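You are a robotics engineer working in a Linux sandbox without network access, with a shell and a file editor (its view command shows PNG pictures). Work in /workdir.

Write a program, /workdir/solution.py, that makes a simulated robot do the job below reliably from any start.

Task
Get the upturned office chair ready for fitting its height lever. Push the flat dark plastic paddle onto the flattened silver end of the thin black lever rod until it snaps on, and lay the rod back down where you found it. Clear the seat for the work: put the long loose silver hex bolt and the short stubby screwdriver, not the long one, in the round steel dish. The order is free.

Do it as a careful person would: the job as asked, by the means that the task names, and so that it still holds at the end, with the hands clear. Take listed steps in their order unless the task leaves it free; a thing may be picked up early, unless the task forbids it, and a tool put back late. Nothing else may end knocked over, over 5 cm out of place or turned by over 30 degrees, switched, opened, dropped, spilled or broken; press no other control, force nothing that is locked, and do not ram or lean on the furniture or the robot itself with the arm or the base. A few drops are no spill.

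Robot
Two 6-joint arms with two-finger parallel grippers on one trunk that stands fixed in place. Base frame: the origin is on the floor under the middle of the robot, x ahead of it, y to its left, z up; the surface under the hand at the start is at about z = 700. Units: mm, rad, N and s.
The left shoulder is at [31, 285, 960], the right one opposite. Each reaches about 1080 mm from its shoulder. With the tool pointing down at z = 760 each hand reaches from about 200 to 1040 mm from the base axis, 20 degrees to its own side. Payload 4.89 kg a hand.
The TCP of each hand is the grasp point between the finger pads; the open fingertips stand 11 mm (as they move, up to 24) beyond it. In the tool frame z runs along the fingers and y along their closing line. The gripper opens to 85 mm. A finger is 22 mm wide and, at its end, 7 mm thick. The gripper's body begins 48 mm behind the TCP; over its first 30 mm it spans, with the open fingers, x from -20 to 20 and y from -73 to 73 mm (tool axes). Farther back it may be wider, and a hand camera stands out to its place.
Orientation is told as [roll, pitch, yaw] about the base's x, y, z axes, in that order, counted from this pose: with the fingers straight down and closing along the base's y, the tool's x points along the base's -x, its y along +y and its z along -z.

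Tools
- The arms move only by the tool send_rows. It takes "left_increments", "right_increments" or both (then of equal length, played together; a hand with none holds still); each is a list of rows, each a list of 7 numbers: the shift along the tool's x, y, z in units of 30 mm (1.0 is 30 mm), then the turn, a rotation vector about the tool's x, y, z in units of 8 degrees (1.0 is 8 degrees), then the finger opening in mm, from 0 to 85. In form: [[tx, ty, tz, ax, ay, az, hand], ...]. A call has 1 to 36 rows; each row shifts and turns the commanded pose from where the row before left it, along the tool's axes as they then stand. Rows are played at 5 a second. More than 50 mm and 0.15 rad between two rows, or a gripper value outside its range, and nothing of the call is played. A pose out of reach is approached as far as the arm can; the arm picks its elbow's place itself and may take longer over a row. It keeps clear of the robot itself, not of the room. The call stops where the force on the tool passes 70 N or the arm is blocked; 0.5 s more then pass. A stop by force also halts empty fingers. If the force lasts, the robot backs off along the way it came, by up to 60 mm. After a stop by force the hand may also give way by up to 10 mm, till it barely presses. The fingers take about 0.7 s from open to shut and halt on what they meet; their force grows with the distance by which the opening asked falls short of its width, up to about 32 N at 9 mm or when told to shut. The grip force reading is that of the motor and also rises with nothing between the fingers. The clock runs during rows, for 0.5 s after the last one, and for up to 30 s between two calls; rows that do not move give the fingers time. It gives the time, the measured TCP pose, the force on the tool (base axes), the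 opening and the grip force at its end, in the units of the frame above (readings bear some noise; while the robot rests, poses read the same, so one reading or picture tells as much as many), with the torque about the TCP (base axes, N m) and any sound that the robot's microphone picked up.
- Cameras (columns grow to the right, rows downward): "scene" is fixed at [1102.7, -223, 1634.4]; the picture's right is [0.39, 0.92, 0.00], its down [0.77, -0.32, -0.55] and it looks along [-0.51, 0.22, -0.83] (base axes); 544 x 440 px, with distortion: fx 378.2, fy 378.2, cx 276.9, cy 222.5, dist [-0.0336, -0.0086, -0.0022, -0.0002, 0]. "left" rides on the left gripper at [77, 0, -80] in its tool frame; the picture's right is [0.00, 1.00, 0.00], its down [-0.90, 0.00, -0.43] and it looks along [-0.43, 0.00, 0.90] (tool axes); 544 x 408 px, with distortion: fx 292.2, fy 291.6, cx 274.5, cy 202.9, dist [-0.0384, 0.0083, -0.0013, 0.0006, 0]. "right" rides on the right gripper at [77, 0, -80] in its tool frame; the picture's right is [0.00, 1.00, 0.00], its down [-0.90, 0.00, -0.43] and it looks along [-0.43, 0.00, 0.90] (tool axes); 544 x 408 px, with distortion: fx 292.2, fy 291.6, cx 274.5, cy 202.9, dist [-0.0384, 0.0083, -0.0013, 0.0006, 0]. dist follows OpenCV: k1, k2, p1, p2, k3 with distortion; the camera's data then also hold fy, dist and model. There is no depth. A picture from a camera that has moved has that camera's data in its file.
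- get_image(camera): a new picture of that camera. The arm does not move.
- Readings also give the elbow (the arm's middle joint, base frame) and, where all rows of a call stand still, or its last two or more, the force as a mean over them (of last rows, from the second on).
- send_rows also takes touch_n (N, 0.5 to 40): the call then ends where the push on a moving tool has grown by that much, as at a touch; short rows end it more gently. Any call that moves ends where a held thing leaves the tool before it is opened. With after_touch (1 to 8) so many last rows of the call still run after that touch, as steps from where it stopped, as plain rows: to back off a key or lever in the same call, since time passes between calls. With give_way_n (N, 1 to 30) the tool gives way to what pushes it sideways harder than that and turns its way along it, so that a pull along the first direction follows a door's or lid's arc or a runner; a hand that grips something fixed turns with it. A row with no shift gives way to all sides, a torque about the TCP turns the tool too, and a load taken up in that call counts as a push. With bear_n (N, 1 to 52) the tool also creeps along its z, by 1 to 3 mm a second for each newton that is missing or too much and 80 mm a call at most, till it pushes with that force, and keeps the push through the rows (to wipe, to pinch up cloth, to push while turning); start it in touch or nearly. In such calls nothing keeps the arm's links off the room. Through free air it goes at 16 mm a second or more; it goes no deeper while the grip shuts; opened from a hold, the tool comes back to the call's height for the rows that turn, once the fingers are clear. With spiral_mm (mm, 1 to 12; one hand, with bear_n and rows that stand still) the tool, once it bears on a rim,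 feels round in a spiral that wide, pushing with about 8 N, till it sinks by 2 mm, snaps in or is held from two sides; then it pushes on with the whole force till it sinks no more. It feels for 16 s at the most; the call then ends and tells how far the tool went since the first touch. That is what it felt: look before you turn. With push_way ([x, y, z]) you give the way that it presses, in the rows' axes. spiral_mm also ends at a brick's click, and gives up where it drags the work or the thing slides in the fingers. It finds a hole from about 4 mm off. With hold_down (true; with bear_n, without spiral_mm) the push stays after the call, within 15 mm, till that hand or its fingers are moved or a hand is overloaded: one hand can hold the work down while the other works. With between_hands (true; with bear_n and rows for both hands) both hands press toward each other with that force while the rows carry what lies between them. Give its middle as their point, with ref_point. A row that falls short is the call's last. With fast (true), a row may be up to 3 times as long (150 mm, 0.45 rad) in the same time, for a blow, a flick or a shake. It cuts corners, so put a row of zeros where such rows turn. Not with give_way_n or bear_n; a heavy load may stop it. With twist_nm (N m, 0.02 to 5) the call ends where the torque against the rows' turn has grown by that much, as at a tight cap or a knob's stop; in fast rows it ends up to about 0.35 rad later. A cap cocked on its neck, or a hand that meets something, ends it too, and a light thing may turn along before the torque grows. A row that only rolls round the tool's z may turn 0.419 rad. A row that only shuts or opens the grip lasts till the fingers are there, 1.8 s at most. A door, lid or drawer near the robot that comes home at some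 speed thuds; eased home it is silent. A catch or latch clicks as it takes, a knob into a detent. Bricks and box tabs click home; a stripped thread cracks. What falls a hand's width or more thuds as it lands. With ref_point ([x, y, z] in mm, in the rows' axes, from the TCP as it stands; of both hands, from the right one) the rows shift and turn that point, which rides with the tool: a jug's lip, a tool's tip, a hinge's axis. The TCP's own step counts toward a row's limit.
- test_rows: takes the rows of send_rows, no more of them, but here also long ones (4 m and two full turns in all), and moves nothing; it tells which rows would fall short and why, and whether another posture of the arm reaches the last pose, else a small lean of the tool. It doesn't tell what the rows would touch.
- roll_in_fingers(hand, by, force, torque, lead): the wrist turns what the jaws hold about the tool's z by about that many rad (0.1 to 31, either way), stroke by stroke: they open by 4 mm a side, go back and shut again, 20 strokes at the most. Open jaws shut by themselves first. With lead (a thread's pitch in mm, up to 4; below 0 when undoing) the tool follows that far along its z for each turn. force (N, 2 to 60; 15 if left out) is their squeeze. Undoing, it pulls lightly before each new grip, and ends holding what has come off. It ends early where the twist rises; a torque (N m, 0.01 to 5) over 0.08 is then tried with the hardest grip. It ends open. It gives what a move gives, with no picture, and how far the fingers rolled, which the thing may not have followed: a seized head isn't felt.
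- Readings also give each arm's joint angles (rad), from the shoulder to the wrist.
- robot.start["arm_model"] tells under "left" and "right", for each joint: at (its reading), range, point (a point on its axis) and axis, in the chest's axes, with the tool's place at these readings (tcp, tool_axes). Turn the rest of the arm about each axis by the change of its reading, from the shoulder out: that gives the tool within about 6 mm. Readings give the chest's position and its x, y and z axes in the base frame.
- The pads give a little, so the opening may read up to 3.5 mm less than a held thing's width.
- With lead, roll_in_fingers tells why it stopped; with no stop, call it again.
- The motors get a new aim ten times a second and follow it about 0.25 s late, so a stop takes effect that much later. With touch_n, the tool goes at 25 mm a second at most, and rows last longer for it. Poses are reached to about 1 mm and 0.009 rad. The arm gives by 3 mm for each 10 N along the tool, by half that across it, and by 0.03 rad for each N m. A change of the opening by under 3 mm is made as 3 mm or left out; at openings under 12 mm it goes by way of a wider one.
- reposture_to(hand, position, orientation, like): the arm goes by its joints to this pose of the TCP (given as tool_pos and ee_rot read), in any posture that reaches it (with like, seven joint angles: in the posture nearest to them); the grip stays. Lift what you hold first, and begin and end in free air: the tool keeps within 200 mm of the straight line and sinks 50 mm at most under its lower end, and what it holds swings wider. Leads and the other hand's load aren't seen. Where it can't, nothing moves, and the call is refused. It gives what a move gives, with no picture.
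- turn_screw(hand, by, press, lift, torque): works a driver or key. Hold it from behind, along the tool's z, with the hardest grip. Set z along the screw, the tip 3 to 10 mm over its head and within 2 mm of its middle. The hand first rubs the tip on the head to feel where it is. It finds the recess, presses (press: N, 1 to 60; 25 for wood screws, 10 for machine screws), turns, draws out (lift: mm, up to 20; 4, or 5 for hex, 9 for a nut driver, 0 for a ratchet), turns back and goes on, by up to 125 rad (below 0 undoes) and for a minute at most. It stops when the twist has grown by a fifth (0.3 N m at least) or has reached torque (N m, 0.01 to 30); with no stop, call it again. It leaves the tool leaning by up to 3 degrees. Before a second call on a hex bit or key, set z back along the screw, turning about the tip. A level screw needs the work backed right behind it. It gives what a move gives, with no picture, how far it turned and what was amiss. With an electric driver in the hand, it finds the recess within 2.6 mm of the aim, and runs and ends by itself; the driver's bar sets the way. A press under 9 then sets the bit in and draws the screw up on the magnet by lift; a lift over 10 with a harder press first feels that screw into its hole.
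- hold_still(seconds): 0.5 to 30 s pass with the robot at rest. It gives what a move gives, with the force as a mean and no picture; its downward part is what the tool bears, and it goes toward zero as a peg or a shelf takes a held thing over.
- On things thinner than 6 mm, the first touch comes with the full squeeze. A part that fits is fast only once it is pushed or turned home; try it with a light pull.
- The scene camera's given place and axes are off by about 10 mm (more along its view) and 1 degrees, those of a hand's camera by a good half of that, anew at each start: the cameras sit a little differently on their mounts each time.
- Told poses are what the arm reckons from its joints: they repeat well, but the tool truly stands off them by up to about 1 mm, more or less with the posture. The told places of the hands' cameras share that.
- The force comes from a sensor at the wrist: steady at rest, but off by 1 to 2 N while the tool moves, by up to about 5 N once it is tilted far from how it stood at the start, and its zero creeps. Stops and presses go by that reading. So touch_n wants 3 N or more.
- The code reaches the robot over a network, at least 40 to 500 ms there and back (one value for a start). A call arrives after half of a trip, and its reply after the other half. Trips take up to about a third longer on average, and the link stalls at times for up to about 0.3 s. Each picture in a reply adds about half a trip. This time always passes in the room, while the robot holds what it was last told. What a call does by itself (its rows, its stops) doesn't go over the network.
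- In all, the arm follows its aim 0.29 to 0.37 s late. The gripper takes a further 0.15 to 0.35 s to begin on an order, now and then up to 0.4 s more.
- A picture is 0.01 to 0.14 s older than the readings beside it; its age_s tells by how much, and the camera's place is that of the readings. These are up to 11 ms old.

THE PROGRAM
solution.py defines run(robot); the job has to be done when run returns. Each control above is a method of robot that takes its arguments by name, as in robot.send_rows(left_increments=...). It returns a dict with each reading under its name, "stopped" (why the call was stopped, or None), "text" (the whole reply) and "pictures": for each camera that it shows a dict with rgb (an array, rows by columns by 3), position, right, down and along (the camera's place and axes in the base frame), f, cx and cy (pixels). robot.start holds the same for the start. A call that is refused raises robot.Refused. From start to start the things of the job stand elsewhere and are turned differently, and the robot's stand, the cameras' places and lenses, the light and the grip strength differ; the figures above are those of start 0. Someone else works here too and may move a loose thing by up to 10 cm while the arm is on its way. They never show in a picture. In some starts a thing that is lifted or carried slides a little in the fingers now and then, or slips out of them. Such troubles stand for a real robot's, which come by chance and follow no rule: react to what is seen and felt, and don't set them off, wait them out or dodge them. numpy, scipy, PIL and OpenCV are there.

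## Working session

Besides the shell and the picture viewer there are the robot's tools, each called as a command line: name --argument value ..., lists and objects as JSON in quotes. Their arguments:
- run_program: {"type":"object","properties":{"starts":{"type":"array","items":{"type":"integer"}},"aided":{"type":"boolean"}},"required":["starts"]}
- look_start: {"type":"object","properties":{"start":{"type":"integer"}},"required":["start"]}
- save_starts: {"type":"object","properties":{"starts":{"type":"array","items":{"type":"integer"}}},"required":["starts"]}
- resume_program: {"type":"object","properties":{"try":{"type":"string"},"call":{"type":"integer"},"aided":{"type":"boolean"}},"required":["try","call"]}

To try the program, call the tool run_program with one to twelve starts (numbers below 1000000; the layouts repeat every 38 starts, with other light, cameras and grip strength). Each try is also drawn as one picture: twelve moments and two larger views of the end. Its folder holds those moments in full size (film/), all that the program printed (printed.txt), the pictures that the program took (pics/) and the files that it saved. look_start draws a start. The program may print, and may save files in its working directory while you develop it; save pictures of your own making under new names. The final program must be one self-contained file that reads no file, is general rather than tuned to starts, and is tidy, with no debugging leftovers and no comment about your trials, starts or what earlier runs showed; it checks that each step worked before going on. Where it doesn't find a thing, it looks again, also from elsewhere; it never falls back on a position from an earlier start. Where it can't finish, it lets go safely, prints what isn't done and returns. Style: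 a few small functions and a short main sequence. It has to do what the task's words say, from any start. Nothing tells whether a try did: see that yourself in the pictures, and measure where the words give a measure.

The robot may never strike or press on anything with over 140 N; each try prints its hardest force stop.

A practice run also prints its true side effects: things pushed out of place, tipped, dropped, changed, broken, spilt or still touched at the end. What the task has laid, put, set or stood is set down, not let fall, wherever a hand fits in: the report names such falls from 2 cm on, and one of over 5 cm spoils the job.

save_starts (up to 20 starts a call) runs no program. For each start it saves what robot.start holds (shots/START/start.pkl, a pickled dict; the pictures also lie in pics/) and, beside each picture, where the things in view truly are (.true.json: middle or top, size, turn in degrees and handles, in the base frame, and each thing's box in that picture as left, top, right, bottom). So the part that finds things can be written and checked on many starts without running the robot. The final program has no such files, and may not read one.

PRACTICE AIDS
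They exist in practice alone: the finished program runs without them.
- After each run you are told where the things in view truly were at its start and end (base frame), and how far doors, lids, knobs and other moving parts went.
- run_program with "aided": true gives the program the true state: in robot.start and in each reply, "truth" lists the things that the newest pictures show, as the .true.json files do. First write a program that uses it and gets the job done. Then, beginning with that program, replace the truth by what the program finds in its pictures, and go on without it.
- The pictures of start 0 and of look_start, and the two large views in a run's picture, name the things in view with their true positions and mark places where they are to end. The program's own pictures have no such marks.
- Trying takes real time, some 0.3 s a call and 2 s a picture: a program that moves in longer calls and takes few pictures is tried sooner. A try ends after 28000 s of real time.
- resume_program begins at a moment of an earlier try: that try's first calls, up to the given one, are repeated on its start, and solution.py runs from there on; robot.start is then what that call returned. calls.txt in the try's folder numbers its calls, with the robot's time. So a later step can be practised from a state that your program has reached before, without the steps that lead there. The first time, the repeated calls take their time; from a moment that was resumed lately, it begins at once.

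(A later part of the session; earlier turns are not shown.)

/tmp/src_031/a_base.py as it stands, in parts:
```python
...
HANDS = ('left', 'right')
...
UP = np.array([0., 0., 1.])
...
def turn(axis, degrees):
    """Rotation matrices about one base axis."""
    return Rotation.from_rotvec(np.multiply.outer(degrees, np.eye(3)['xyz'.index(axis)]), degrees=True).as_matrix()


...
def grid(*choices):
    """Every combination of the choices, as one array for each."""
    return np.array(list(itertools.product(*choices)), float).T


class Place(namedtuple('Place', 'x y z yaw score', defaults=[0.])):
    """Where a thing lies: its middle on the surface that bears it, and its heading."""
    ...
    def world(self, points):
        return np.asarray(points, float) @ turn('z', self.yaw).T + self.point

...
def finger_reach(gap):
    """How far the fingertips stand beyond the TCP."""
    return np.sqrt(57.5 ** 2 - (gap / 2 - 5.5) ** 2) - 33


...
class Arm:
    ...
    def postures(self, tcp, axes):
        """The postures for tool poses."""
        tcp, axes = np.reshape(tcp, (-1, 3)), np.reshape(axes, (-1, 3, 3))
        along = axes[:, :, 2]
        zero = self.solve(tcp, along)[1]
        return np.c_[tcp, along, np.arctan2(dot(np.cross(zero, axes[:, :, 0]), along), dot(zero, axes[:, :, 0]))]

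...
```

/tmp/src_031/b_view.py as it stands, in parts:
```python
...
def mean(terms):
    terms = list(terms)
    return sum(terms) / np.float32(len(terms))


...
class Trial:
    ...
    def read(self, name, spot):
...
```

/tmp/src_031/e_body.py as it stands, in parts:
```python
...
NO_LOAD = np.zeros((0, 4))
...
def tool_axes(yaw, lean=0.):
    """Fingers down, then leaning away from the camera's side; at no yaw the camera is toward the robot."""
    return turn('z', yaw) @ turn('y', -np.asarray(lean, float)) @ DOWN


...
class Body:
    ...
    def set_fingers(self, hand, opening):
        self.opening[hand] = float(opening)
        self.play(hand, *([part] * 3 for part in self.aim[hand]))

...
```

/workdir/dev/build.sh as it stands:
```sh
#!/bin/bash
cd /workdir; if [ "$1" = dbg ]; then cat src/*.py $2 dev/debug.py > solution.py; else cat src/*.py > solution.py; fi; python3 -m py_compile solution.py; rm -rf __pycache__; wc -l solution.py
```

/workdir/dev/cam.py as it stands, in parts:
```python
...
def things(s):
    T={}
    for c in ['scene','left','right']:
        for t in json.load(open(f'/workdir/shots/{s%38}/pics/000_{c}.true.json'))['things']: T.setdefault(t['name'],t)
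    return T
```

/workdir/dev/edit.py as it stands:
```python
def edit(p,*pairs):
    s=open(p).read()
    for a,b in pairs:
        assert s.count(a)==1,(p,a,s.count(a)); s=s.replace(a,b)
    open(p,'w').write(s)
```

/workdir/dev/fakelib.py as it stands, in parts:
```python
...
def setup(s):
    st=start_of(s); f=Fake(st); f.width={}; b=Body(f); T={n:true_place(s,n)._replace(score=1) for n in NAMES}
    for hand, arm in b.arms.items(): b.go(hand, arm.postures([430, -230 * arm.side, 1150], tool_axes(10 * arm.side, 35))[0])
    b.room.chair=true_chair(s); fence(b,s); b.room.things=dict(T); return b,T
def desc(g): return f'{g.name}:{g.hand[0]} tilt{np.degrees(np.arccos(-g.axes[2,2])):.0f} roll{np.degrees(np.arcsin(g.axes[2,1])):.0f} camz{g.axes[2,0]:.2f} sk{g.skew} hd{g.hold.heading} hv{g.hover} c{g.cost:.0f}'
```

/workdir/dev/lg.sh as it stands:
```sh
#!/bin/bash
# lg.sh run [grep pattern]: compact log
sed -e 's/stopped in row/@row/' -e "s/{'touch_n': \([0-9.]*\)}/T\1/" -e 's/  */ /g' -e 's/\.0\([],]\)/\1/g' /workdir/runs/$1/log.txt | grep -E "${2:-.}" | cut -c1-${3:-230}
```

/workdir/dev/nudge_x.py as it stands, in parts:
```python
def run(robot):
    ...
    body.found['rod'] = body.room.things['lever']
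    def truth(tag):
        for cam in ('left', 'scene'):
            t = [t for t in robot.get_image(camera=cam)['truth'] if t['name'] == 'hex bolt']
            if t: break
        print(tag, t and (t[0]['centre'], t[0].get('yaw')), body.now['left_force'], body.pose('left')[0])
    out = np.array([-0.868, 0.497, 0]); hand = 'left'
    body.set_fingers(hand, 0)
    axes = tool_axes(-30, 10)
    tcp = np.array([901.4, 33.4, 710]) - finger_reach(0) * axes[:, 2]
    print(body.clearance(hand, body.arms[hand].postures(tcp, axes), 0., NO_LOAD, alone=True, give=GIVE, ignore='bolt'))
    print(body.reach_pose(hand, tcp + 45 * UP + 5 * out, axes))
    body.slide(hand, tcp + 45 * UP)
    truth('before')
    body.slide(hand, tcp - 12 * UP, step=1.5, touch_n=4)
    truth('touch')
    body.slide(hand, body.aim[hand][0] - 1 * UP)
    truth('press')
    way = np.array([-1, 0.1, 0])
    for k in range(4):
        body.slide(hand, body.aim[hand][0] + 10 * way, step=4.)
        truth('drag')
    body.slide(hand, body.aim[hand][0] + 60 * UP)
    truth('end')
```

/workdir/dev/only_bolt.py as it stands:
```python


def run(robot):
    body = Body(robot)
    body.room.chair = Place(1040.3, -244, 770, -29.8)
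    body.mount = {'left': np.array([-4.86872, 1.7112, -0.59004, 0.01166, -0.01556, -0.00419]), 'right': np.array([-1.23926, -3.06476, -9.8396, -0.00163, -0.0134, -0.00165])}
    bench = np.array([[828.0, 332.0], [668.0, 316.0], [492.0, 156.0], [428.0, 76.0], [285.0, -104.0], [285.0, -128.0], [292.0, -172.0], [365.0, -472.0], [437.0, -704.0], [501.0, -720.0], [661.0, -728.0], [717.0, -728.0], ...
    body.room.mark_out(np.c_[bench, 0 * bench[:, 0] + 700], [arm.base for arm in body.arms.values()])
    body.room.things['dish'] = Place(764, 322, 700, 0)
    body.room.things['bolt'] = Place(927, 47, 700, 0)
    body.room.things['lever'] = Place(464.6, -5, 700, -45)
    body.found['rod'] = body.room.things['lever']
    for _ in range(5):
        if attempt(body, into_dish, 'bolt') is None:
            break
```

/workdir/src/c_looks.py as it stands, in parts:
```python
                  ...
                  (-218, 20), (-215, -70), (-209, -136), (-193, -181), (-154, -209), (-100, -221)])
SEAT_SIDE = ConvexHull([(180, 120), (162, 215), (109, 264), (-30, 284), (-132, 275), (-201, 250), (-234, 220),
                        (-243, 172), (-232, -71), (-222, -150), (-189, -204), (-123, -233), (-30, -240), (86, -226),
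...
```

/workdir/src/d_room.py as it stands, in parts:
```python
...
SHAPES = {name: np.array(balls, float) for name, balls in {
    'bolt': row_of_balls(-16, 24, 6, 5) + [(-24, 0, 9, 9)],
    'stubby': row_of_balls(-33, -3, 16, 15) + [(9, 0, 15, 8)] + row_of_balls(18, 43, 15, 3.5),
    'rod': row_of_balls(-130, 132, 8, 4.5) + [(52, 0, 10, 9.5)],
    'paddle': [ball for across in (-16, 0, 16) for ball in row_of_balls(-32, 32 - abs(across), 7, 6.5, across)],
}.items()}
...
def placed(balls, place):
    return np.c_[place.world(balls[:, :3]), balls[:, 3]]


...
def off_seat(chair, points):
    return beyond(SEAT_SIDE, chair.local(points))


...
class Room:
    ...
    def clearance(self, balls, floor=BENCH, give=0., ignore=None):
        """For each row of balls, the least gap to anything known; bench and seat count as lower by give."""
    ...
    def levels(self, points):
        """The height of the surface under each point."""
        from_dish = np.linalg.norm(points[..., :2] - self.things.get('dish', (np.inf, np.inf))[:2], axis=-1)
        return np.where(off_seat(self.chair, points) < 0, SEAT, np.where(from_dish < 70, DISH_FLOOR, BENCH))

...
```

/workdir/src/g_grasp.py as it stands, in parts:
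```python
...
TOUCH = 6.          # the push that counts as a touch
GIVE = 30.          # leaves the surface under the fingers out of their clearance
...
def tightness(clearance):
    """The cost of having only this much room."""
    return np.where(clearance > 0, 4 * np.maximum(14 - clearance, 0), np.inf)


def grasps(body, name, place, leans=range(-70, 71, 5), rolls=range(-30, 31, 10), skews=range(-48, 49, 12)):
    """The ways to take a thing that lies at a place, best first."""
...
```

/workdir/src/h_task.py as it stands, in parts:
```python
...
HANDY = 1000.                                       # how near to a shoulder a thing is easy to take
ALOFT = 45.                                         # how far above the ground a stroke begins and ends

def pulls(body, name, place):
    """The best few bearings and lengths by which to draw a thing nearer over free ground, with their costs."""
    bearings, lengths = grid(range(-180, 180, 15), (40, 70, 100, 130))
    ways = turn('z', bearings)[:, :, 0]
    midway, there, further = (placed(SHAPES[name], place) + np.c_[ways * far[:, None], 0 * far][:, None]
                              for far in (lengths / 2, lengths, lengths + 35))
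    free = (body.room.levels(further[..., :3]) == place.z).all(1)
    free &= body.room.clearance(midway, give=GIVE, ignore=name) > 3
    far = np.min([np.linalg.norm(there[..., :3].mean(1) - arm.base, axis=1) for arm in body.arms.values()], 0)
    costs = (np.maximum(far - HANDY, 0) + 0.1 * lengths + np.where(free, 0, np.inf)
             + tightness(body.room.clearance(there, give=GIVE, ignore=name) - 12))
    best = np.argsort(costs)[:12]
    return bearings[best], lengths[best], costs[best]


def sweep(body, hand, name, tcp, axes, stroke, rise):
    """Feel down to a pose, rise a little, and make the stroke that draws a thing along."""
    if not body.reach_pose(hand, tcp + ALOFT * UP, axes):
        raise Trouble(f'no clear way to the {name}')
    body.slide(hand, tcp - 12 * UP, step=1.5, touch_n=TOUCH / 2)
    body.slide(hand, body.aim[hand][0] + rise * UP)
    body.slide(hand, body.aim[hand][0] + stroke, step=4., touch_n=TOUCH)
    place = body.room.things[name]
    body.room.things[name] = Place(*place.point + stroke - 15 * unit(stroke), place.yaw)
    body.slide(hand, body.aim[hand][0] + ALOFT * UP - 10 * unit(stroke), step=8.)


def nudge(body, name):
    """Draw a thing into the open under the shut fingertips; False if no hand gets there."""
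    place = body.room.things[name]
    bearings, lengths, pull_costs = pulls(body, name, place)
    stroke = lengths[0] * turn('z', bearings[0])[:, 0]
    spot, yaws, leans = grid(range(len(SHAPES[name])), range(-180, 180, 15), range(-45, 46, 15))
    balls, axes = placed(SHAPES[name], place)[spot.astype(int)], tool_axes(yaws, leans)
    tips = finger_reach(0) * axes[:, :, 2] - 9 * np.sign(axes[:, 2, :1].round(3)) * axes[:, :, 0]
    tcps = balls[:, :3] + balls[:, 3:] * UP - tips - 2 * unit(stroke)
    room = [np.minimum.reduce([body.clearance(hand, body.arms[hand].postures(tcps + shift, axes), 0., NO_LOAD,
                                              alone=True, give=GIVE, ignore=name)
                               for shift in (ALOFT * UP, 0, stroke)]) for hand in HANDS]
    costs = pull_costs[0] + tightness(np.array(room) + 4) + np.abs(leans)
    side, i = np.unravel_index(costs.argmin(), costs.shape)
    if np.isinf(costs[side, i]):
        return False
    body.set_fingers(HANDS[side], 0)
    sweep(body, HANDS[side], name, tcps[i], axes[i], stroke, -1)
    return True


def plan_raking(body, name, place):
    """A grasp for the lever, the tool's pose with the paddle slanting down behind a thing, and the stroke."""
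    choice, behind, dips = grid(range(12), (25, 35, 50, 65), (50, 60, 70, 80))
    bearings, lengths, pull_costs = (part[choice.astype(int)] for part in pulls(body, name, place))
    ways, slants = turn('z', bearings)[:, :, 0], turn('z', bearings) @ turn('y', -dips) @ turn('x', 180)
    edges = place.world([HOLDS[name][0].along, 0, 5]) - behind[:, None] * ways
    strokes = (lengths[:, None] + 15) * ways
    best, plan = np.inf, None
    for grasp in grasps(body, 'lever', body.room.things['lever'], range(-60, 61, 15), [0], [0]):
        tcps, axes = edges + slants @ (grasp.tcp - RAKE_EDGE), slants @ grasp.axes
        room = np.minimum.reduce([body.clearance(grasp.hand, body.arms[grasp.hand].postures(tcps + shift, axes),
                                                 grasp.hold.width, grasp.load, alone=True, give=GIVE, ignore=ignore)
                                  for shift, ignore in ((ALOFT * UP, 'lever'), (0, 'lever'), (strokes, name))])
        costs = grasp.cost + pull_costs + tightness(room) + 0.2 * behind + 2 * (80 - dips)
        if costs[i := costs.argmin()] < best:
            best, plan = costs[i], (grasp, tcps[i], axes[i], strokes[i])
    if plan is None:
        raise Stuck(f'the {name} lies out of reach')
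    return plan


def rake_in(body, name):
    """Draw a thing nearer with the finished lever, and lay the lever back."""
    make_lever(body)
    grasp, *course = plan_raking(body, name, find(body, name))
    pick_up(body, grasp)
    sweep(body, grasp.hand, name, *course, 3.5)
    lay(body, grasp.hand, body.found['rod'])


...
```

```bash
cd /workdir; dev/lg.sh 033_start140 'PRINT|TOUCH|Error|File' 190 | head -70
```

```text
PRINT [5.3]
PRINT True
PRINT before ([927, 47, 709], -152.0) [-0.1, 0, -1.6] [896.7 35.5 778.6]
 #5 t563 left 36r T4 [896. 35.5 733.1] F [-0.1 -0.1 -0.6] gap 0.0 21.6 @row 35 (left hand): TOUCH
PRINT touch ([927, 47, 709], -152.0) [-0.1, -0.1, -0.6] [896. 35.5 733.1]
PRINT press ([927, 46, 709], -152.0) [-0.2, -0.5, 1.5] [896.1 35.4 733. ]
PRINT drag ([927, 46, 709], -152.0) [-0.2, -0.1, -0.8] [885.8 36.5 731.3]
PRINT drag ([927, 46, 709], -152.0) [0.6, -0.7, -2] [875.7 38.1 731.8]
PRINT drag ([927, 46, 709], -152.0) [0.3, 0, -1.2] [865.5 38.8 731.6]
PRINT drag ([927, 46, 709], -152.0) [0, -0.4, -1.1] [855.9 39.6 730.9]
PRINT end ([927, 46, 709], -152.0) [-0.2, -0.6, -1.9] [856. 39.7 791.5]
```

```bash
cd /workdir; sed -i 's/tool_axes(-30, 10)/tool_axes(-30, 3)/; s/\[901.4, 33.4, 710\]/[900.4, 35.4, 710]/; s/body.aim\[hand\]\[0\] - 1 \* UP/body.aim[hand][0] - 2.4 * UP); body.slide(hand, body.aim[hand][0] - 2.4 * UP/; s/way = np.array(\[-1, 0.1, 0\])/way = np.array([-0.93, -0.37, 0])/' dev/nudge_x.py; dev/build.sh dbg dev/nudge_x.py
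```

```text
1611 solution.py
```

resume_program --try "029_start140" --call 204 --aided true

```text
start 140: the program ran to its end; ended at 574 s after 19 calls; force stops 0; side effects: none; picture: runs/034_start140/film.png
truly, at the start (base frame, mm): height lever rod middle [468.0, -8.0, 708.0], turned -135.0 degrees; hex bolt middle [1026.0, -40.0, 779.0], turned -102.0 degrees; steel parts dish middle [763.0, 322.0, 721.0], turned 42.0 degrees; stubby screwdriver middle [980.0, -403.0, 786.0], turned -33.0 degrees; worn castor middle [755.0, -293.0, 1229.0], turned -135.0 degrees; worn castor wheel middle [753.0, -296.0, 1245.0], turned to -0.0 degrees (shut 0.0, open 360.0); gas lift column middle [1042.0, -243.0, 1090.0], slid to 69.2 (shut 0.0, open 100.0); five-star base middle [1042.0, -243.0, 1168.0], turned to -0.0 degrees (shut 0.0, open 360.0); cross-head screwdriver middle [678.0, -457.0, 711.0], turned -67.0 degrees; third castor wheel middle [905.0, -4.0, 1245.0], turned to -0.0 degrees (shut 0.0, open 360.0); castor middle [907.0, -1.0, 1229.0], turned -135.0 degrees; near right plate screw middle [929.0, -288.0, 767.0], turned -120.0 degrees; castor middle [986.0, -528.0, 1229.0], turned -135.0 degrees; first castor wheel middle [983.0, -531.0, 1245.0], turned to -0.0 degrees (shut 0.0, open 360.0); gas lift socket middle [1056.0, -217.0, 849.0], turned to -0.0 degrees (shut 0.0, open 12.0); sponge middle [414.0, -357.0, 716.0]
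truly, at the end (base frame, mm): height lever rod middle [464.0, -4.0, 708.0], turned -135.0 degrees; hex bolt middle [890.0, 34.0, 709.0], turned -152.0 degrees; steel parts dish middle [763.0, 322.0, 721.0], turned 42.0 degrees; stubby screwdriver middle [980.0, -403.0, 786.0], turned -33.0 degrees; upturned chair seat middle [1025.0, -206.0, 735.0], turned -119.0 degrees; tilt tension knob middle [1084.0, -168.0, 864.0], turned to 720.0 degrees (shut 0.0, open 2160.0); tilt mechanism middle [1044.0, -238.0, 793.0], turned -119.0 degrees; gas lift socket middle [1056.0, -217.0, 849.0], turned to -0.0 degrees (shut 0.0, open 12.0); spray bottle trigger middle [161.0, -608.0, 925.0], turned to -0.0 degrees (shut 0.0, open 20.0); worn castor wheel middle [753.0, -296.0, 1245.0], turned to 0.0 degrees (shut 0.0, open 360.0); worn castor middle [755.0, -293.0, 1229.0], turned -135.0 degrees; gas lift column middle [1042.0, -243.0, 1090.0], slid to 69.4 (shut 0.0, open 100.0); tool box lid middle [776.0, 1.0, 355.0], turned to -0.0 degrees (shut 0.0, open 105.0)
truly, parts that move: worn castor wheel turns from 0 (shut) to 360 (open) degrees: -0 at the start, -0 to -0 on the way, 0 at the end; gas lift column slides from 0 (shut) to 100 (open) mm: 69.2 at the start, 69.2 to 69.4 on the way, 69.4 at the end; five-star base turns from 0 (shut) to 360 (open) degrees: -0 at the start, -0 to -0 on the way, -0 at the end; third castor wheel turns from 0 (shut) to 360 (open) degrees: -0 at the start, -0 to -0 on the way, -0 at the end; first castor wheel turns from 0 (shut) to 360 (open) degrees: -0 at the start, -0 to -0 on the way, -0 at the end; gas lift socket turns from 0 (shut) to 12 (open) degrees: -0 at the start, -0 to -0 on the way, -0 at the end; spray bottle trigger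 turns from 0 (shut) to 20 (open) degrees: -0 at the start, -0 to -0 on the way, -0 at the end; tilt tension knob turns from 0 (shut) to 2160 (open) degrees: 720 at the start, 720 to 720 on the way, 720 at the end
```

```bash
cd /workdir; dev/lg.sh 034_start140 'PRINT|TOUCH|Error|File' 190 | head -70
```

```text
PRINT [6.6]
PRINT True
PRINT before ([927, 47, 709], -152.0) [-0.3, 0.1, -0.7] [898.4 35.7 779. ]
 #5 t563 left 36r T4 [898. 35.8 734.1] F [-0.8 -0.2 -0.3] gap 0.0 21.6 @row 34 (left hand): TOUCH
PRINT touch ([927, 47, 709], -152.0) [-0.8, -0.2, -0.3] [898. 35.8 734.1]
PRINT press ([928, 45, 709], -152.0) [-1.6, -1.5, 7.2] [898.7 34.6 733.3]
PRINT drag ([920, 43, 709], -152.0) [2.7, 0, 7.2] [890.4 32.7 733.6]
PRINT drag ([910, 39, 709], -152.0) [3, 0.6, 6.8] [881.1 28.3 733.5]
PRINT drag ([901, 36, 709], -152.0) [3.1, 0.2, 7.1] [871.8 25.5 733.6]
PRINT drag ([892, 33, 709], -152.0) [2.5, 0.6, 6.2] [862.8 21.9 733.5]
PRINT end ([890, 34, 709], -152.0) [0, -0.6, -1.2] [860.9 20.3 789.3]
```

```bash
cd /workdir; python3 - <<'E'
exec(open('dev/edit.py').read())
s=open('src/h_task.py').read()
i=s.index('def nudge('); j=s.index('def plan_raking(')
s=s[:i]+'''def nudge(body, name):
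    """Press the shut fingertips on a thing and draw it lengthwise into the open; False if no hand can do that."""
    place = body.room.things[name]
    bearings, lengths, pull_costs = pulls(body, name, place, (place.yaw, place.yaw + 180))
    way = turn('z', bearings[0])[:, 0]
    spot, ahead, yaws, leans = grid(range(len(SHAPES[name])), (0, 3, 6), range(-180, 180, 15), (-6, 0, 6))
    balls, axes = placed(SHAPES[name], place)[spot.astype(int)], tool_axes(yaws, leans)
    tcps = balls[:, :3] + balls[:, 3:] * UP + np.outer(ahead, way) - finger_reach(0) * axes[:, :, 2]
    room = [np.minimum.reduce([body.clearance(hand, body.arms[hand].postures(tcps + shift, axes), 0., NO_LOAD,
                                              alone=True, give=GIVE, ignore=name)
                               for shift in (ALOFT * UP, 0, lengths[0] * way)]) for hand in HANDS]
    costs = pull_costs[0] + tightness(np.array(room)) + np.abs(leans) + ahead
    side, i = np.unravel_index(costs.argmin(), costs.shape)
    if np.isinf(costs[side, i]):
        return False
    body.set_fingers(HANDS[side], 0)
    sweep(body, HANDS[side], name, tcps[i], axes[i], lengths[0] * way, -5)
    return True


'''+s[j:]
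open('src/h_task.py','w').write(s)
edit('src/h_task.py',('''def pulls(body, name, place):
    """The best few bearings and lengths by which to draw a thing nearer over free ground, with their costs."""
    bearings, lengths = grid(range(-180, 180, 15), (40, 70, 100, 130))''','''def pulls(body, name, place, bearings=range(-180, 180, 15)):
    """The best few bearings and lengths by which to draw a thing nearer over free ground, with their costs."""
    bearings, lengths = grid(bearings, (40, 70, 100, 130))'''),
('"""Feel down to a pose, rise a little, and make the stroke that draws a thing along."""','"""Feel down to a pose, rise from there or press on, and make the stroke that draws a thing along."""'))
s=open('src/c_looks.py').read(); i=s.index('SEAT_SIDE = '); j=s.index('])\n',i)+3
s=s[:i]+'''SEAT_SIDE = ConvexHull([(182, 121), (164, 217), (111, 267), (-30, 287), (-133, 278), (-203, 252), (-236, 222),
                        (-245, 173), (-234, -72), (-224, -152), (-191, -207), (-124, -236), (-30, -243), (87, -229),
                        (166, -173), (182, -76)])
'''+s[j:]
open('src/c_looks.py','w').write(s)
E
dev/build.sh dbg dev/only_bolt.py
```

```text
1590 solution.py
```

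resume_program --try "029_start140" --call 204 --aided true

```text
start 140: the program ran to its end; ended at 685 s after 65 calls; force stops 0; side effects: none; picture: runs/035_start140/film.png
truly, at the start (base frame, mm): height lever rod middle [468.0, -8.0, 708.0], turned -135.0 degrees; hex bolt middle [1026.0, -40.0, 779.0], turned -102.0 degrees; steel parts dish middle [763.0, 322.0, 721.0], turned 42.0 degrees; stubby screwdriver middle [980.0, -403.0, 786.0], turned -33.0 degrees; worn castor middle [755.0, -293.0, 1229.0], turned -135.0 degrees; worn castor wheel middle [753.0, -296.0, 1245.0], turned to -0.0 degrees (shut 0.0, open 360.0); gas lift column middle [1042.0, -243.0, 1090.0], slid to 69.2 (shut 0.0, open 100.0); five-star base middle [1042.0, -243.0, 1168.0], turned to -0.0 degrees (shut 0.0, open 360.0); cross-head screwdriver middle [678.0, -457.0, 711.0], turned -67.0 degrees; third castor wheel middle [905.0, -4.0, 1245.0], turned to -0.0 degrees (shut 0.0, open 360.0); castor middle [907.0, -1.0, 1229.0], turned -135.0 degrees; near right plate screw middle [929.0, -288.0, 767.0], turned -120.0 degrees; castor middle [986.0, -528.0, 1229.0], turned -135.0 degrees; first castor wheel middle [983.0, -531.0, 1245.0], turned to -0.0 degrees (shut 0.0, open 360.0); gas lift socket middle [1056.0, -217.0, 849.0], turned to -0.0 degrees (shut 0.0, open 12.0); sponge middle [414.0, -357.0, 716.0]
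truly, at the end (base frame, mm): height lever rod middle [464.0, -4.0, 708.0], turned -135.0 degrees; hex bolt middle [927.0, 47.0, 709.0], turned -152.0 degrees; steel parts dish middle [763.0, 322.0, 721.0], turned 42.0 degrees; stubby screwdriver middle [980.0, -403.0, 786.0], turned -33.0 degrees; near left plate screw middle [1027.0, -114.0, 767.0], turned -120.0 degrees; upturned chair seat middle [1025.0, -206.0, 735.0], turned -119.0 degrees; tilt tension knob middle [1084.0, -168.0, 864.0], turned to 720.0 degrees (shut 0.0, open 2160.0); gas lift socket middle [1056.0, -217.0, 849.0], turned to -0.0 degrees (shut 0.0, open 12.0); tilt mechanism middle [1044.0, -238.0, 793.0], turned -119.0 degrees; near right plate screw middle [929.0, -288.0, 767.0], turned -119.0 degrees; spray bottle trigger middle [161.0, -608.0, 925.0], turned to -0.0 degrees (shut 0.0, open 20.0); worn castor wheel middle [753.0, -296.0, 1245.0], turned to 0.0 degrees (shut 0.0, open 360.0); worn castor middle [755.0, -293.0, 1229.0], turned -135.0 degrees; castor middle [907.0, -1.0, 1229.0], turned -135.0 degrees
truly, parts that move: worn castor wheel turns from 0 (shut) to 360 (open) degrees: -0 at the start, -0 to -0 on the way, 0 at the end; gas lift column slides from 0 (shut) to 100 (open) mm: 69.2 at the start, 69.2 to 69.2 on the way, 69.2 at the end; five-star base turns from 0 (shut) to 360 (open) degrees: -0 at the start, -0 to -0 on the way, -0 at the end; third castor wheel turns from 0 (shut) to 360 (open) degrees: -0 at the start, -0 to -0 on the way, -0 at the end; first castor wheel turns from 0 (shut) to 360 (open) degrees: -0 at the start, -0 to -0 on the way, -0 at the end; gas lift socket turns from 0 (shut) to 12 (open) degrees: -0 at the start, -0 to -0 on the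 way, -0 at the end; spray bottle trigger turns from 0 (shut) to 20 (open) degrees: -0 at the start, -0 to -0 on the way, -0 at the end; tool drawer slides from 0 (shut) to 330 (open) mm: 0 at the start, 0 to 0 on the way, 0 at the end
```

```bash
cd /workdir; dev/lg.sh 035_start140 'sight bolt r130|PICK|PRINT|TOUCH|RAKE|SET|SWEEP|swept|Error|File' 190 | head -70
```

```text
 #6 sight bolt r130 (929.5,47.6,700 y-145.6 s0.91) true [927, 47, 709] y-152.0 tilt0
 #12 sight bolt r130 (927.5,44.6,700 y26.8 s0.88) true [927, 47, 709] y-152.0 tilt0
PRINT Trouble: the bolt lies out of reach.
 #19 sight bolt r130 (929.6,47.5,700 y-145.3 s0.90) true [927, 47, 709] y-152.0 tilt0
 #25 sight bolt r130 (929.5,47.6,700 y-145.5 s0.91) true [927, 47, 709] y-152.0 tilt0
PRINT Trouble: the bolt lies out of reach.
 #32 sight bolt r130 (929.4,47.5,700 y-145.4 s0.90) true [927, 47, 709] y-152.0 tilt0
 #38 sight bolt r130 (927.5,45.1,700 y25.3 s0.88) true [927, 47, 709] y-152.0 tilt0
PRINT Trouble: the bolt lies out of reach.
 #45 sight bolt r130 (929.9,47.5,700 y-145.8 s0.87) true [927, 47, 709] y-152.0 tilt0
 #51 sight bolt r130 (929,48.2,700 y-144.7 s0.87) true [927, 47, 709] y-152.0 tilt0
PRINT Trouble: the bolt lies out of reach.
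 #58 sight bolt r130 (929,47.5,700 y-145.2 s0.89) true [927, 47, 709] y-152.0 tilt0
 #64 sight bolt r130 (929.6,47.6,700 y-144.8 s0.90) true [927, 47, 709] y-152.0 tilt0
PRINT Trouble: the bolt lies out of reach.
```

```bash
cd /workdir; cat > dev/t55.py <<'E'
exec(open('/workdir/dev/fakelib.py').read())
b,T=setup(140%38); b.room.chair=Place(1040.3,-244,770,-29.8)
globals()['sweep']=lambda body,hand,name,tcp,axes,stroke,rise: print('SWEEP',hand,tcp,axes[:,2],stroke)
for p in (Place(927,47,700,-152),Place(927.5,44.6,700,26.8),Place(929.5,47.6,700,-145.6),Place(942,44,700,-145)):
    b.room.things['bolt']=p
    print(off_seat(b.room.chair,p.world([[-29,0,0],[0,0,0],[29,0,0]])),[desc(g) for g in grasps(b,'bolt',p)[:1]])
    print(pulls(b,'bolt',p,(p.yaw,p.yaw+180))); print(nudge(b,'bolt'))
    axes=tool_axes(np.arange(-180,180,15.),6*np.ones(24)); tcps=p.world([30 if p.yaw<0 else -30,0,10])-finger_reach(0)*axes[:,:,2]
    print(b.clearance('left',b.arms['left'].postures(tcps,axes),0.,NO_LOAD,alone=True,give=GIVE,ignore='bolt').round())
E
python3 dev/t55.py
```

```text
[-6.65  2.16 13.44] []
(array([-152., -152., -152., -152.,   28.,   28.,   28.,   28.]), array([130.,  40.,  70., 100.,  40.,  70., 100., 130.]), array([13., inf, inf, inf, inf, inf, inf, inf]))Traceback (most recent call last):
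  File "/workdir/dev/t55.py", line 7, in <module>
    print(pulls(b,'bolt',p,(p.yaw,p.yaw+180))); print(nudge(b,'bolt'))
                                                      ~~~~~^^^^^^^^^^
  File "solution", line 1414, in nudge
  File "solution", line 748, in set_fingers
  File "solution", line 736, in play
  File "solution", line 708, in call
  File "<string>", line 19, in send_rows
KeyError: 'left'
```

```bash
cd /workdir; python3 - <<'E'
exec(open('dev/edit.py').read())
edit('src/h_task.py',('''    midway, there, further = (placed(SHAPES[name], place) + np.c_[ways * far[:, None], 0 * far][:, None]
                              for far in (lengths / 2, lengths, lengths + 35))
    free = (body.room.levels(further[..., :3]) == place.z).all(1)
    free &= body.room.clearance(midway, give=GIVE, ignore=name) > 3
    far = np.min([np.linalg.norm(there[..., :3].mean(1) - arm.base, axis=1) for arm in body.arms.values()], 0)
    costs = (np.maximum(far - HANDY, 0) + 0.1 * lengths + np.where(free, 0, np.inf)
             + tightness(body.room.clearance(there, give=GIVE, ignore=name) - 12))
''','''    stages = [placed(SHAPES[name], place) + np.c_[ways * far[:, None], 0 * far][:, None]
              for far in (0 * lengths, lengths / 2, lengths, lengths + 35)]
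    now, midway, there = (body.room.clearance(balls, give=GIVE, ignore=name) for balls in stages[:3])
    free = (body.room.levels(stages[3][..., :3]) == place.z).all(1) & (midway > np.minimum(now, 3))
    far = np.min([np.linalg.norm(stages[2][..., :3].mean(1) - arm.base, axis=1) for arm in body.arms.values()], 0)
    costs = np.maximum(far - HANDY, 0) + 0.1 * lengths + np.where(free, 0, np.inf) + tightness(there - 8)
'''))
E
sed -i "s/^b,T=setup(140%38);/b,T=setup(140%38); b.robot.width={'left':0,'right':0};/" dev/t55.py; python3 dev/t55.py
```

```text
[-6.65  2.16 13.44] []
(array([-152., -152., -152.,   28., -152.,   28.,   28.,   28.]), array([100., 130.,  70., 130.,  40.,  40.,  70., 100.]), array([10.  , 13.  , 38.47, 77.01,   inf,   inf,   inf,   inf]))
SWEEP left [898.32  34.18 735.1 ] [ 0.09 -0.05 -0.99] [-88.29 -46.95   0.  ]
True
[-1000. -1000. -1000. -1000. -1000. -1000.     0.     1.     2.     3.     3.     3.     2.     1.     0.     0. -1000. -1000. -1000. -1000. -1000. -1000. -1000. -1000.]
[12.39  0.23 -9.69] []
(array([206.8, 206.8, 206.8,  26.8,  26.8,  26.8,  26.8, 206.8]), array([100., 130.,  70.,  40., 130., 100.,  70.,  40.]), array([10. , 13. , 25.5,  inf,  inf,  inf,  inf,  inf]))
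SWEEP left [898.53  32.34 742.1 ] [ 0.09 -0.05 -0.99] [-89.26 -45.09   0.  ]
True
[-1000. -1000. -1000. -1000. -1000. -1000.    -1.    -0.     0.     2.     2.     2.     1.    -0.    -1.    -1. -1000. -1000. -1000. -1000. -1000. -1000. -1000. -1000.]
[-3.54  0.64  8.73] []
(array([-145.6, -145.6,   34.4,   34.4, -145.6, -145.6,   34.4,   34.4]), array([100., 130., 130., 100.,  40.,  70.,  70.,  40.]), array([10.  , 13.  , 64.77, 90.96,   inf,   inf,   inf,   inf]))
False
[-1000. -1000. -1000. -1000. -1000. -1000. -1000.    -4.    -3.    -2.    -1.    -2.    -3.    -4.    -4. -1000. -1000. -1000. -1000. -1000. -1000. -1000. -1000. -1000.]
[ -9.47 -11.23  -3.82] []
(array([-145., -145.,   35.,   35., -145., -145.,   35.,   35.]), array([130., 100., 130., 100.,  40.,  70.,  70.,  40.]), array([ 13.  ,  63.6 ,  76.36, 106.5 ,    inf,    inf,    inf,    inf]))
False
[-1000. -1000. -1000. -1000. -1000. -1000. -1000. -1000. -1000.   -14.   -14.   -15. -1000. -1000. -1000. -1000. -1000. -1000. -1000. -1000. -1000. -1000. -1000. -1000.]
```

```bash
cd /workdir; sed -i 's/(0, 3, 6), range(-180, 180, 15), (-6, 0, 6)/(0, 4, 8), range(-180, 180, 15), (-6, 0, 6)/' src/h_task.py; dev/build.sh dbg dev/only_bolt.py
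```

```text
1589 solution.py
```

resume_program --try "029_start140" --call 204 --aided true

```text
start 140: the program ran to its end; ended at 731 s after 83 calls; force stops 0; side effects: none; picture: runs/036_start140/film.png
truly, at the start (base frame, mm): height lever rod middle [468.0, -8.0, 708.0], turned -135.0 degrees; hex bolt middle [1026.0, -40.0, 779.0], turned -102.0 degrees; steel parts dish middle [763.0, 322.0, 721.0], turned 42.0 degrees; stubby screwdriver middle [980.0, -403.0, 786.0], turned -33.0 degrees; worn castor middle [755.0, -293.0, 1229.0], turned -135.0 degrees; worn castor wheel middle [753.0, -296.0, 1245.0], turned to -0.0 degrees (shut 0.0, open 360.0); gas lift column middle [1042.0, -243.0, 1090.0], slid to 69.2 (shut 0.0, open 100.0); five-star base middle [1042.0, -243.0, 1168.0], turned to -0.0 degrees (shut 0.0, open 360.0); cross-head screwdriver middle [678.0, -457.0, 711.0], turned -67.0 degrees; third castor wheel middle [905.0, -4.0, 1245.0], turned to -0.0 degrees (shut 0.0, open 360.0); castor middle [907.0, -1.0, 1229.0], turned -135.0 degrees; near right plate screw middle [929.0, -288.0, 767.0], turned -120.0 degrees; castor middle [986.0, -528.0, 1229.0], turned -135.0 degrees; first castor wheel middle [983.0, -531.0, 1245.0], turned to -0.0 degrees (shut 0.0, open 360.0); gas lift socket middle [1056.0, -217.0, 849.0], turned to -0.0 degrees (shut 0.0, open 12.0); sponge middle [414.0, -357.0, 716.0]
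truly, at the end (base frame, mm): height lever rod middle [464.0, -4.0, 708.0], turned -135.0 degrees; hex bolt middle [918.0, 48.0, 709.0], turned -148.0 degrees; steel parts dish middle [763.0, 322.0, 721.0], turned 42.0 degrees; stubby screwdriver middle [980.0, -403.0, 786.0], turned -33.0 degrees; near left plate screw middle [1027.0, -114.0, 767.0], turned -120.0 degrees; upturned chair seat middle [1025.0, -206.0, 735.0], turned -119.0 degrees; tilt tension knob middle [1084.0, -168.0, 864.0], turned to 720.0 degrees (shut 0.0, open 2160.0); gas lift socket middle [1056.0, -217.0, 849.0], turned to -0.0 degrees (shut 0.0, open 12.0); tilt mechanism middle [1044.0, -238.0, 793.0], turned -119.0 degrees; spray bottle trigger middle [161.0, -608.0, 925.0], turned to -0.0 degrees (shut 0.0, open 20.0); castor middle [907.0, -1.0, 1229.0], turned -135.0 degrees; gas lift column middle [1042.0, -243.0, 1090.0], slid to 69.4 (shut 0.0, open 100.0); third castor wheel middle [905.0, -4.0, 1245.0], turned to -0.0 degrees (shut 0.0, open 360.0); worn castor wheel middle [753.0, -296.0, 1245.0], turned to 0.0 degrees (shut 0.0, open 360.0); worn castor middle [755.0, -293.0, 1229.0], turned -135.0 degrees; cross-head screwdriver middle [678.0, -457.0, 711.0], turned -67.0 degrees
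truly, parts that move: worn castor wheel turns from 0 (shut) to 360 (open) degrees: -0 at the start, -0 to -0 on the way, 0 at the end; gas lift column slides from 0 (shut) to 100 (open) mm: 69.2 at the start, 69.2 to 69.4 on the way, 69.4 at the end; five-star base turns from 0 (shut) to 360 (open) degrees: -0 at the start, -0 to -0 on the way, -0 at the end; third castor wheel turns from 0 (shut) to 360 (open) degrees: -0 at the start, -0 to -0 on the way, -0 at the end; first castor wheel turns from 0 (shut) to 360 (open) degrees: -0 at the start, -0 to -0 on the way, -0 at the end; gas lift socket turns from 0 (shut) to 12 (open) degrees: -0 at the start, -0 to -0 on the way, -0 at the end; spray bottle trigger turns from 0 (shut) to 20 (open) degrees: -0 at the start, -0 to -0 on the way, -0 at the end; tool drawer slides from 0 (shut) to 330 (open) mm: 0 at the start, 0 to 0 on the way, 0 at the end
```

```bash
cd /workdir; dev/lg.sh 036_start140 'sight bolt r130|PICK|PRINT|TOUCH|RAKE|SET|SWEEP|swept|Error|File' 190 | head -70
```

```text
 #6 sight bolt r130 (929.3,47.4,700 y-145.1 s0.88) true [927, 47, 709] y-152.0 tilt0
 #12 sight bolt r130 (929.7,47.2,700 y-145.1 s0.89) true [927, 47, 709] y-152.0 tilt0
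PRINT Trouble: the bolt lies out of reach.
 #19 sight bolt r130 (929.4,47.5,700 y-145.4 s0.90) true [927, 47, 709] y-152.0 tilt0
 #25 sight bolt r130 (929.4,47.4,700 y-144.9 s0.89) true [927, 47, 709] y-152.0 tilt0
PRINT Trouble: the bolt lies out of reach.
 #32 sight bolt r130 (927.2,44.8,700 y26.4 s0.87) true [927, 47, 709] y-152.0 tilt0
#33 SWEEP left bolt [896.3 31.9 742.1] [ 0.9 -0.5 -9.9] [-89.6 -44.5 0. ] -5
 #36 t627 left 3r T3.0 [895.5 31.5 733.4] F [-0.5 -0.3 -0.3] gap 0.0 21.1 @row 3 (left hand): TOUCH
 #38 t629 left 25r T6.0 [892.2 29.8 732.9] F [-0.8 -0.6 -0.4] gap 0.0 21.1 @row 3 (left hand): TOUCH
swept [-0.1, -0.1, -1.6] [-0.1, 0.1, 0.7]
PRINT Trouble: the bolt lay where no hand could take it.
 #49 sight bolt r130 (924,49.5,700 y-147.5 s0.71) true [923, 48, 709] y-150.0 tilt0
 #53 sight bolt r130 (924.1,47.8,700 y-147.0 s0.84) true [923, 48, 709] y-150.0 tilt0
#54 SWEEP left bolt [895.1 31.6 735.1] [ 0.9 -0.5 -9.9] [-83.9 -54.4 0. ] -5
 #56 t669 left 36r T3.0 [895.4 31.6 733.5] F [ 0.1 -0.4 -0.5] gap 0.0 21.3 @row 34 (left hand): TOUCH
 #58 t672 left 25r T6.0 [892.5 29.4 732.8] F [-1. 0.2 -1.6] gap 0.0 21.4 @row 4 (left hand): TOUCH
swept [-0.2, 0.3, -1.8] [0.7, -0.3, 0.8]
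PRINT Trouble: the bolt lay where no hand could take it.
 #69 sight bolt r130 (920.9,49.3,700 y-149.9 s0.68) true [921, 49, 709] y-149.0 tilt0
 #73 sight bolt r130 (922.7,49.5,700 y-144.8 s0.84) true [921, 49, 709] y-149.0 tilt0
#74 SWEEP left bolt [894.3 32.4 735.1] [ 0.9 -0.5 -9.9] [-81.7 -57.6 0. ] -5
 #76 t714 left 36r T3.0 [893.5 32.8 733.8] F [ 0.2 0.3 -0.9] gap 0.0 21.4 @row 34 (left hand): TOUCH
swept [0.1, -0.1, -1.1] [0.8, 0.1, 0.4]
PRINT Trouble: the bolt lay where no hand could take it.
```

```bash
cd /workdir; dev/lg.sh 036_start140 '#(3[4-9]|5[5-9]|7[5-9]) ' 190
```

```text
 #34 t617 left 8r [896.7 31.1 786.7] F [-0.3 -0.4 -0.6] gap 0.0 21.4 
 #35 t625 left 36r T3.0 [895.3 31.7 733.4] F [-0.4 -0.4 -0.5] gap 0.0 21.7 
 #36 t627 left 3r T3.0 [895.5 31.5 733.4] F [-0.5 -0.3 -0.3] gap 0.0 21.1 @row 3 (left hand): TOUCH
 #37 t628 left 1r [895.5 31.4 733.3] F [-1.7 -1.7 7.3] gap 0.0 21.7 
 #38 t629 left 25r T6.0 [892.2 29.8 732.9] F [-0.8 -0.6 -0.4] gap 0.0 21.1 @row 3 (left hand): TOUCH
 #39 t631 left 6r [902. 34.3 777.5] F [-0.1 -0.1 -1.6] gap 0.0 21.4 
#39 RECOVER
 #55 t662 left 6r [896.4 31.6 779.6] F [ 0. 0. -0.8] gap 0.0 21.2 
 #56 t669 left 36r T3.0 [895.4 31.6 733.5] F [ 0.1 -0.4 -0.5] gap 0.0 21.3 @row 34 (left hand): TOUCH
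 #57 t670 left 1r [895.5 30.7 733.7] F [-1.2 -1.5 7. ] gap 0.0 21.2 
 #58 t672 left 25r T6.0 [892.5 29.4 732.8] F [-1. 0.2 -1.6] gap 0.0 21.4 @row 4 (left hand): TOUCH
 #59 t674 left 6r [900.7 35. 778.2] F [-0.2 0.3 -1.8] gap 0.0 21.4 
#59 RECOVER
 #75 t706 left 6r [894.5 31.9 780.6] F [ 0. -0.6 -1.2] gap 0.0 21.5 
 #76 t714 left 36r T3.0 [893.5 32.8 733.8] F [ 0.2 0.3 -0.9] gap 0.0 21.4 @row 34 (left hand): TOUCH
 #77 t715 left 1r [894.1 31.9 733.6] F [-1. -1.3 6.4] gap 0.0 21.0 
 #78 t720 left 25r T6.0 [811.2 -23.2 729.5] F [-0.4 -0.1 -1.2] gap 0.0 21.4 
 #79 t722 left 6r [819.3 -18.3 774.7] F [ 0.1 -0.1 -1.1] gap 0.0 21.7 
#79 RECOVER
```

```bash
cd /workdir; python3 - <<'E'
exec(open('dev/edit.py').read())
edit('src/h_task.py',('''def sweep(body, hand, name, tcp, axes, stroke, rise):
    """Feel down to a pose, rise from there or press on, and make the stroke that draws a thing along."""''','''def sweep(body, hand, name, tcp, axes, stroke, sink):
    """Feel down to a pose, press on by so much or back off, and make the stroke that draws a thing along."""'''),
("body.aim[hand][0] + rise * UP)","body.aim[hand][0] - sink * UP)"),
("step=4., touch_n=TOUCH)\n    place","step=4., touch_n=TOUCH + max(sink, 0))\n    place"),
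("lengths[0] * way, -5)","lengths[0] * way, 5)"),("*course, 3.5)","*course, -3.5)"),
("(place.yaw, place.yaw + 180))","place.yaw + np.array([-12, 12, 168, 192]))"),
("0.1 * lengths + np.where(free, 0, np.inf) + tightness(there - 8)","0.1 * (lengths - midway) + np.where(free, 0, np.inf) + tightness(there - 8)"),
("(0, 4, 8), range(-180, 180, 15), (-6, 0, 6)","(0, 3, 6), range(-180, 180, 15), (-6, -3, 0, 3, 6)"),
("tightness(np.array(room)) + np.abs(leans) + ahead","tightness(np.array(room) + 2) + 2 * np.abs(leans) + 2 * ahead"),
("    way = turn('z', bearings[0])[:, 0]\n","    way = turn('z', bearings[0])[:, 0]\n"))
E
dev/build.sh dbg dev/only_bolt.py; python3 dev/t55.py | grep -E 'SWEEP|False'
```

```text
1589 solution.py
SWEEP left [898.94  34.71 735.2 ] [ 0.05 -0.03 -1.  ] [-67.29 -19.29   0.  ]
SWEEP left [899.18  32.88 742.2 ] [ 0.05 -0.03 -1.  ] [-67.68 -17.88   0.  ]
SWEEP left [903.05  32.39 735.2 ] [ 0.05 -0.03 -1.  ] [-92.45 -38.11   0.  ]
False
```

resume_program --try "029_start140" --call 204 --aided true

```text
start 140: the program ran to its end; ended at 656 s after 55 calls; force stops 0; side effects: none; picture: runs/037_start140/film.png
truly, at the start (base frame, mm): height lever rod middle [468.0, -8.0, 708.0], turned -135.0 degrees; hex bolt middle [1026.0, -40.0, 779.0], turned -102.0 degrees; steel parts dish middle [763.0, 322.0, 721.0], turned 42.0 degrees; stubby screwdriver middle [980.0, -403.0, 786.0], turned -33.0 degrees; worn castor middle [755.0, -293.0, 1229.0], turned -135.0 degrees; worn castor wheel middle [753.0, -296.0, 1245.0], turned to -0.0 degrees (shut 0.0, open 360.0); gas lift column middle [1042.0, -243.0, 1090.0], slid to 69.2 (shut 0.0, open 100.0); five-star base middle [1042.0, -243.0, 1168.0], turned to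 -0.0 degrees (shut 0.0, open 360.0); cross-head screwdriver middle [678.0, -457.0, 711.0], turned -67.0 degrees; third castor wheel middle [905.0, -4.0, 1245.0], turned to -0.0 degrees (shut 0.0, open 360.0); castor middle [907.0, -1.0, 1229.0], turned -135.0 degrees; near right plate screw middle [929.0, -288.0, 767.0], turned -120.0 degrees; castor middle [986.0, -528.0, 1229.0], turned -135.0 degrees; first castor wheel middle [983.0, -531.0, 1245.0], turned to -0.0 degrees (shut 0.0, open 360.0); gas lift socket middle [1056.0, -217.0, 849.0], turned to -0.0 degrees (shut 0.0, open 12.0); sponge middle [414.0, -357.0, 716.0]
truly, at the end (base frame, mm): height lever rod middle [464.0, -4.0, 708.0], turned -135.0 degrees; hex bolt middle [927.0, 47.0, 709.0], turned -152.0 degrees; steel parts dish middle [763.0, 322.0, 721.0], turned 42.0 degrees; stubby screwdriver middle [980.0, -403.0, 786.0], turned -33.0 degrees; near left plate screw middle [1027.0, -114.0, 767.0], turned -120.0 degrees; tilt tension knob middle [1084.0, -168.0, 864.0], turned to 720.0 degrees (shut 0.0, open 2160.0); upturned chair seat middle [1025.0, -206.0, 735.0], turned -119.0 degrees; spray bottle trigger middle [161.0, -608.0, 925.0], turned to -0.0 degrees (shut 0.0, open 20.0); gas lift socket middle [1056.0, -217.0, 849.0], turned to -0.0 degrees (shut 0.0, open 12.0); tilt mechanism middle [1044.0, -238.0, 793.0], turned -119.0 degrees; castor middle [907.0, -1.0, 1229.0], turned -135.0 degrees; third castor wheel middle [905.0, -4.0, 1245.0], turned to -0.0 degrees (shut 0.0, open 360.0); worn castor wheel middle [753.0, -296.0, 1245.0], turned to 0.0 degrees (shut 0.0, open 360.0); worn castor middle [755.0, -293.0, 1229.0], turned -135.0 degrees
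truly, parts that move: worn castor wheel turns from 0 (shut) to 360 (open) degrees: -0 at the start, -0 to -0 on the way, 0 at the end; gas lift column slides from 0 (shut) to 100 (open) mm: 69.2 at the start, 69.2 to 69.4 on the way, 69.4 at the end; five-star base turns from 0 (shut) to 360 (open) degrees: -0 at the start, -0 to -0 on the way, -0 at the end; third castor wheel turns from 0 (shut) to 360 (open) degrees: -0 at the start, -0 to -0 on the way, -0 at the end; first castor wheel turns from 0 (shut) to 360 (open) degrees: -0 at the start, -0 to -0 on the way, -0 at the end; gas lift socket turns from 0 (shut) to 12 (open) degrees: -0 at the start, -0 to -0 on the way, -0 at the end; spray bottle trigger turns from 0 (shut) to 20 (open) degrees: -0 at the start, -0 to -0 on the way, -0 at the end; tool drawer slides from 0 (shut) to 330 (open) mm: 0 at the start, 0 to 0 on the way, 0 at the end
```

```bash
cd /workdir; dev/lg.sh 037_start140 'sight bolt r130|PICK|PRINT|TOUCH|RAKE|SET|SWEEP|swept|Error|File' 190 | head -70
```

```text
 #6 sight bolt r130 (929.6,47.5,700 y-145.5 s0.91) true [927, 47, 709] y-152.0 tilt0
#7 SWEEP left bolt [903.1 32.2 735.2] [ 0.5 -0.3 -10. ] [-92.4 -38.3 0. ] 5
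PRINT Trouble: no clear way to the bolt.
 #17 sight bolt r130 (929.6,47.8,700 y-145.5 s0.89) true [927, 47, 709] y-152.0 tilt0
#18 SWEEP left bolt [903.2 32.5 735.2] [ 0.5 -0.3 -10. ] [-92.4 -38.3 0. ] 5
PRINT Trouble: no clear way to the bolt.
 #28 sight bolt r130 (929.5,47.4,700 y-145.3 s0.88) true [927, 47, 709] y-152.0 tilt0
#29 SWEEP left bolt [903.1 32.1 735.2] [ 0.5 -0.3 -10. ] [-92.2 -38.6 0. ] 5
PRINT Trouble: no clear way to the bolt.
 #39 sight bolt r130 (929,47.8,700 y-145.0 s0.89) true [927, 47, 709] y-152.0 tilt0
#40 SWEEP left bolt [902.7 32.4 735.2] [ 0.5 -0.3 -10. ] [-92. -39.1 0. ] 5
PRINT Trouble: no clear way to the bolt.
 #50 sight bolt r130 (928.6,47.5,700 y-144.7 s0.87) true [927, 47, 709] y-152.0 tilt0
#51 SWEEP left bolt [902.4 31.9 735.2] [ 0.5 -0.3 -10. ] [-91.9 -39.5 0. ] 5
PRINT Trouble: no clear way to the bolt.
```

```bash
cd /workdir; cat dev/mc.py; ls dev/mc*; grep -l plan_raking dev/*.py
```

```text
exec(open('/workdir/dev/fakelib.py').read())
rng=np.random.default_rng(int(sys.argv[1])); mode=sys.argv[2]; reps=int(sys.argv[3]); res=[]
for s in range(int(sys.argv[1])%2,38,2):
    b,T=setup(s); chair=b.room.chair
    for name in FOR_THE_DISH:
        line=[]
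        for k in range(reps):
            b.room.things=dict(T); b.room.chair=chair
            while True:
                p=T[name]
                if mode=='nom': p=p._replace(x=p.x+rng.normal(0,1),y=p.y+rng.normal(0,1),yaw=p.yaw+rng.normal(0,2)); break
                r=rng.uniform(40,100); a=rng.uniform(0,2*np.pi)
                p=p._replace(x=p.x+r*np.cos(a),y=p.y+r*np.sin(a),yaw=p.yaw+(rng.uniform(-10,10) if mode=='move' else rng.uniform(-180,180)))
                balls=placed(SHAPES[name],p)
                if (off_seat(chair,balls[:,:3])<-25).all() and b.room.clearance(balls[None],give=GIVE,ignore=name)[0]>2: break
            b.room.chair=chair._replace(x=chair.x+rng.normal(0,2),y=chair.y+rng.normal(0,2),yaw=chair.yaw+rng.normal(0,.5))
            b.room.things[name]=p
            gs=grasps(b,name,p); g=next((g for g in gs[:60] if berth(b,g)),None)
            res.append((s,name,tuple(p),len(gs),g and g.cost,g and desc(g)))
            line.append('--' if not gs else 'B' if g is None else f'{g.cost:.0f}')
        if any(l in('--','B') or int(l)>70 for l in line): print(s,name,' '.join(line),flush=True)
pickle.dump(res,open(f'/tmp/mc_{mode}_{sys.argv[1]}.pkl','wb'))
print(mode,'fail',np.mean([r[4] is None for r in res]),'cost>70',np.mean([r[4] is not None and r[4]>70 for r in res]))
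dev/mc.py
dev/mc2.py
dev/mc3.py
dev/mc4.py
dev/debug.py
dev/last_good_dbg.py
dev/mc3.py
dev/t32.py
```

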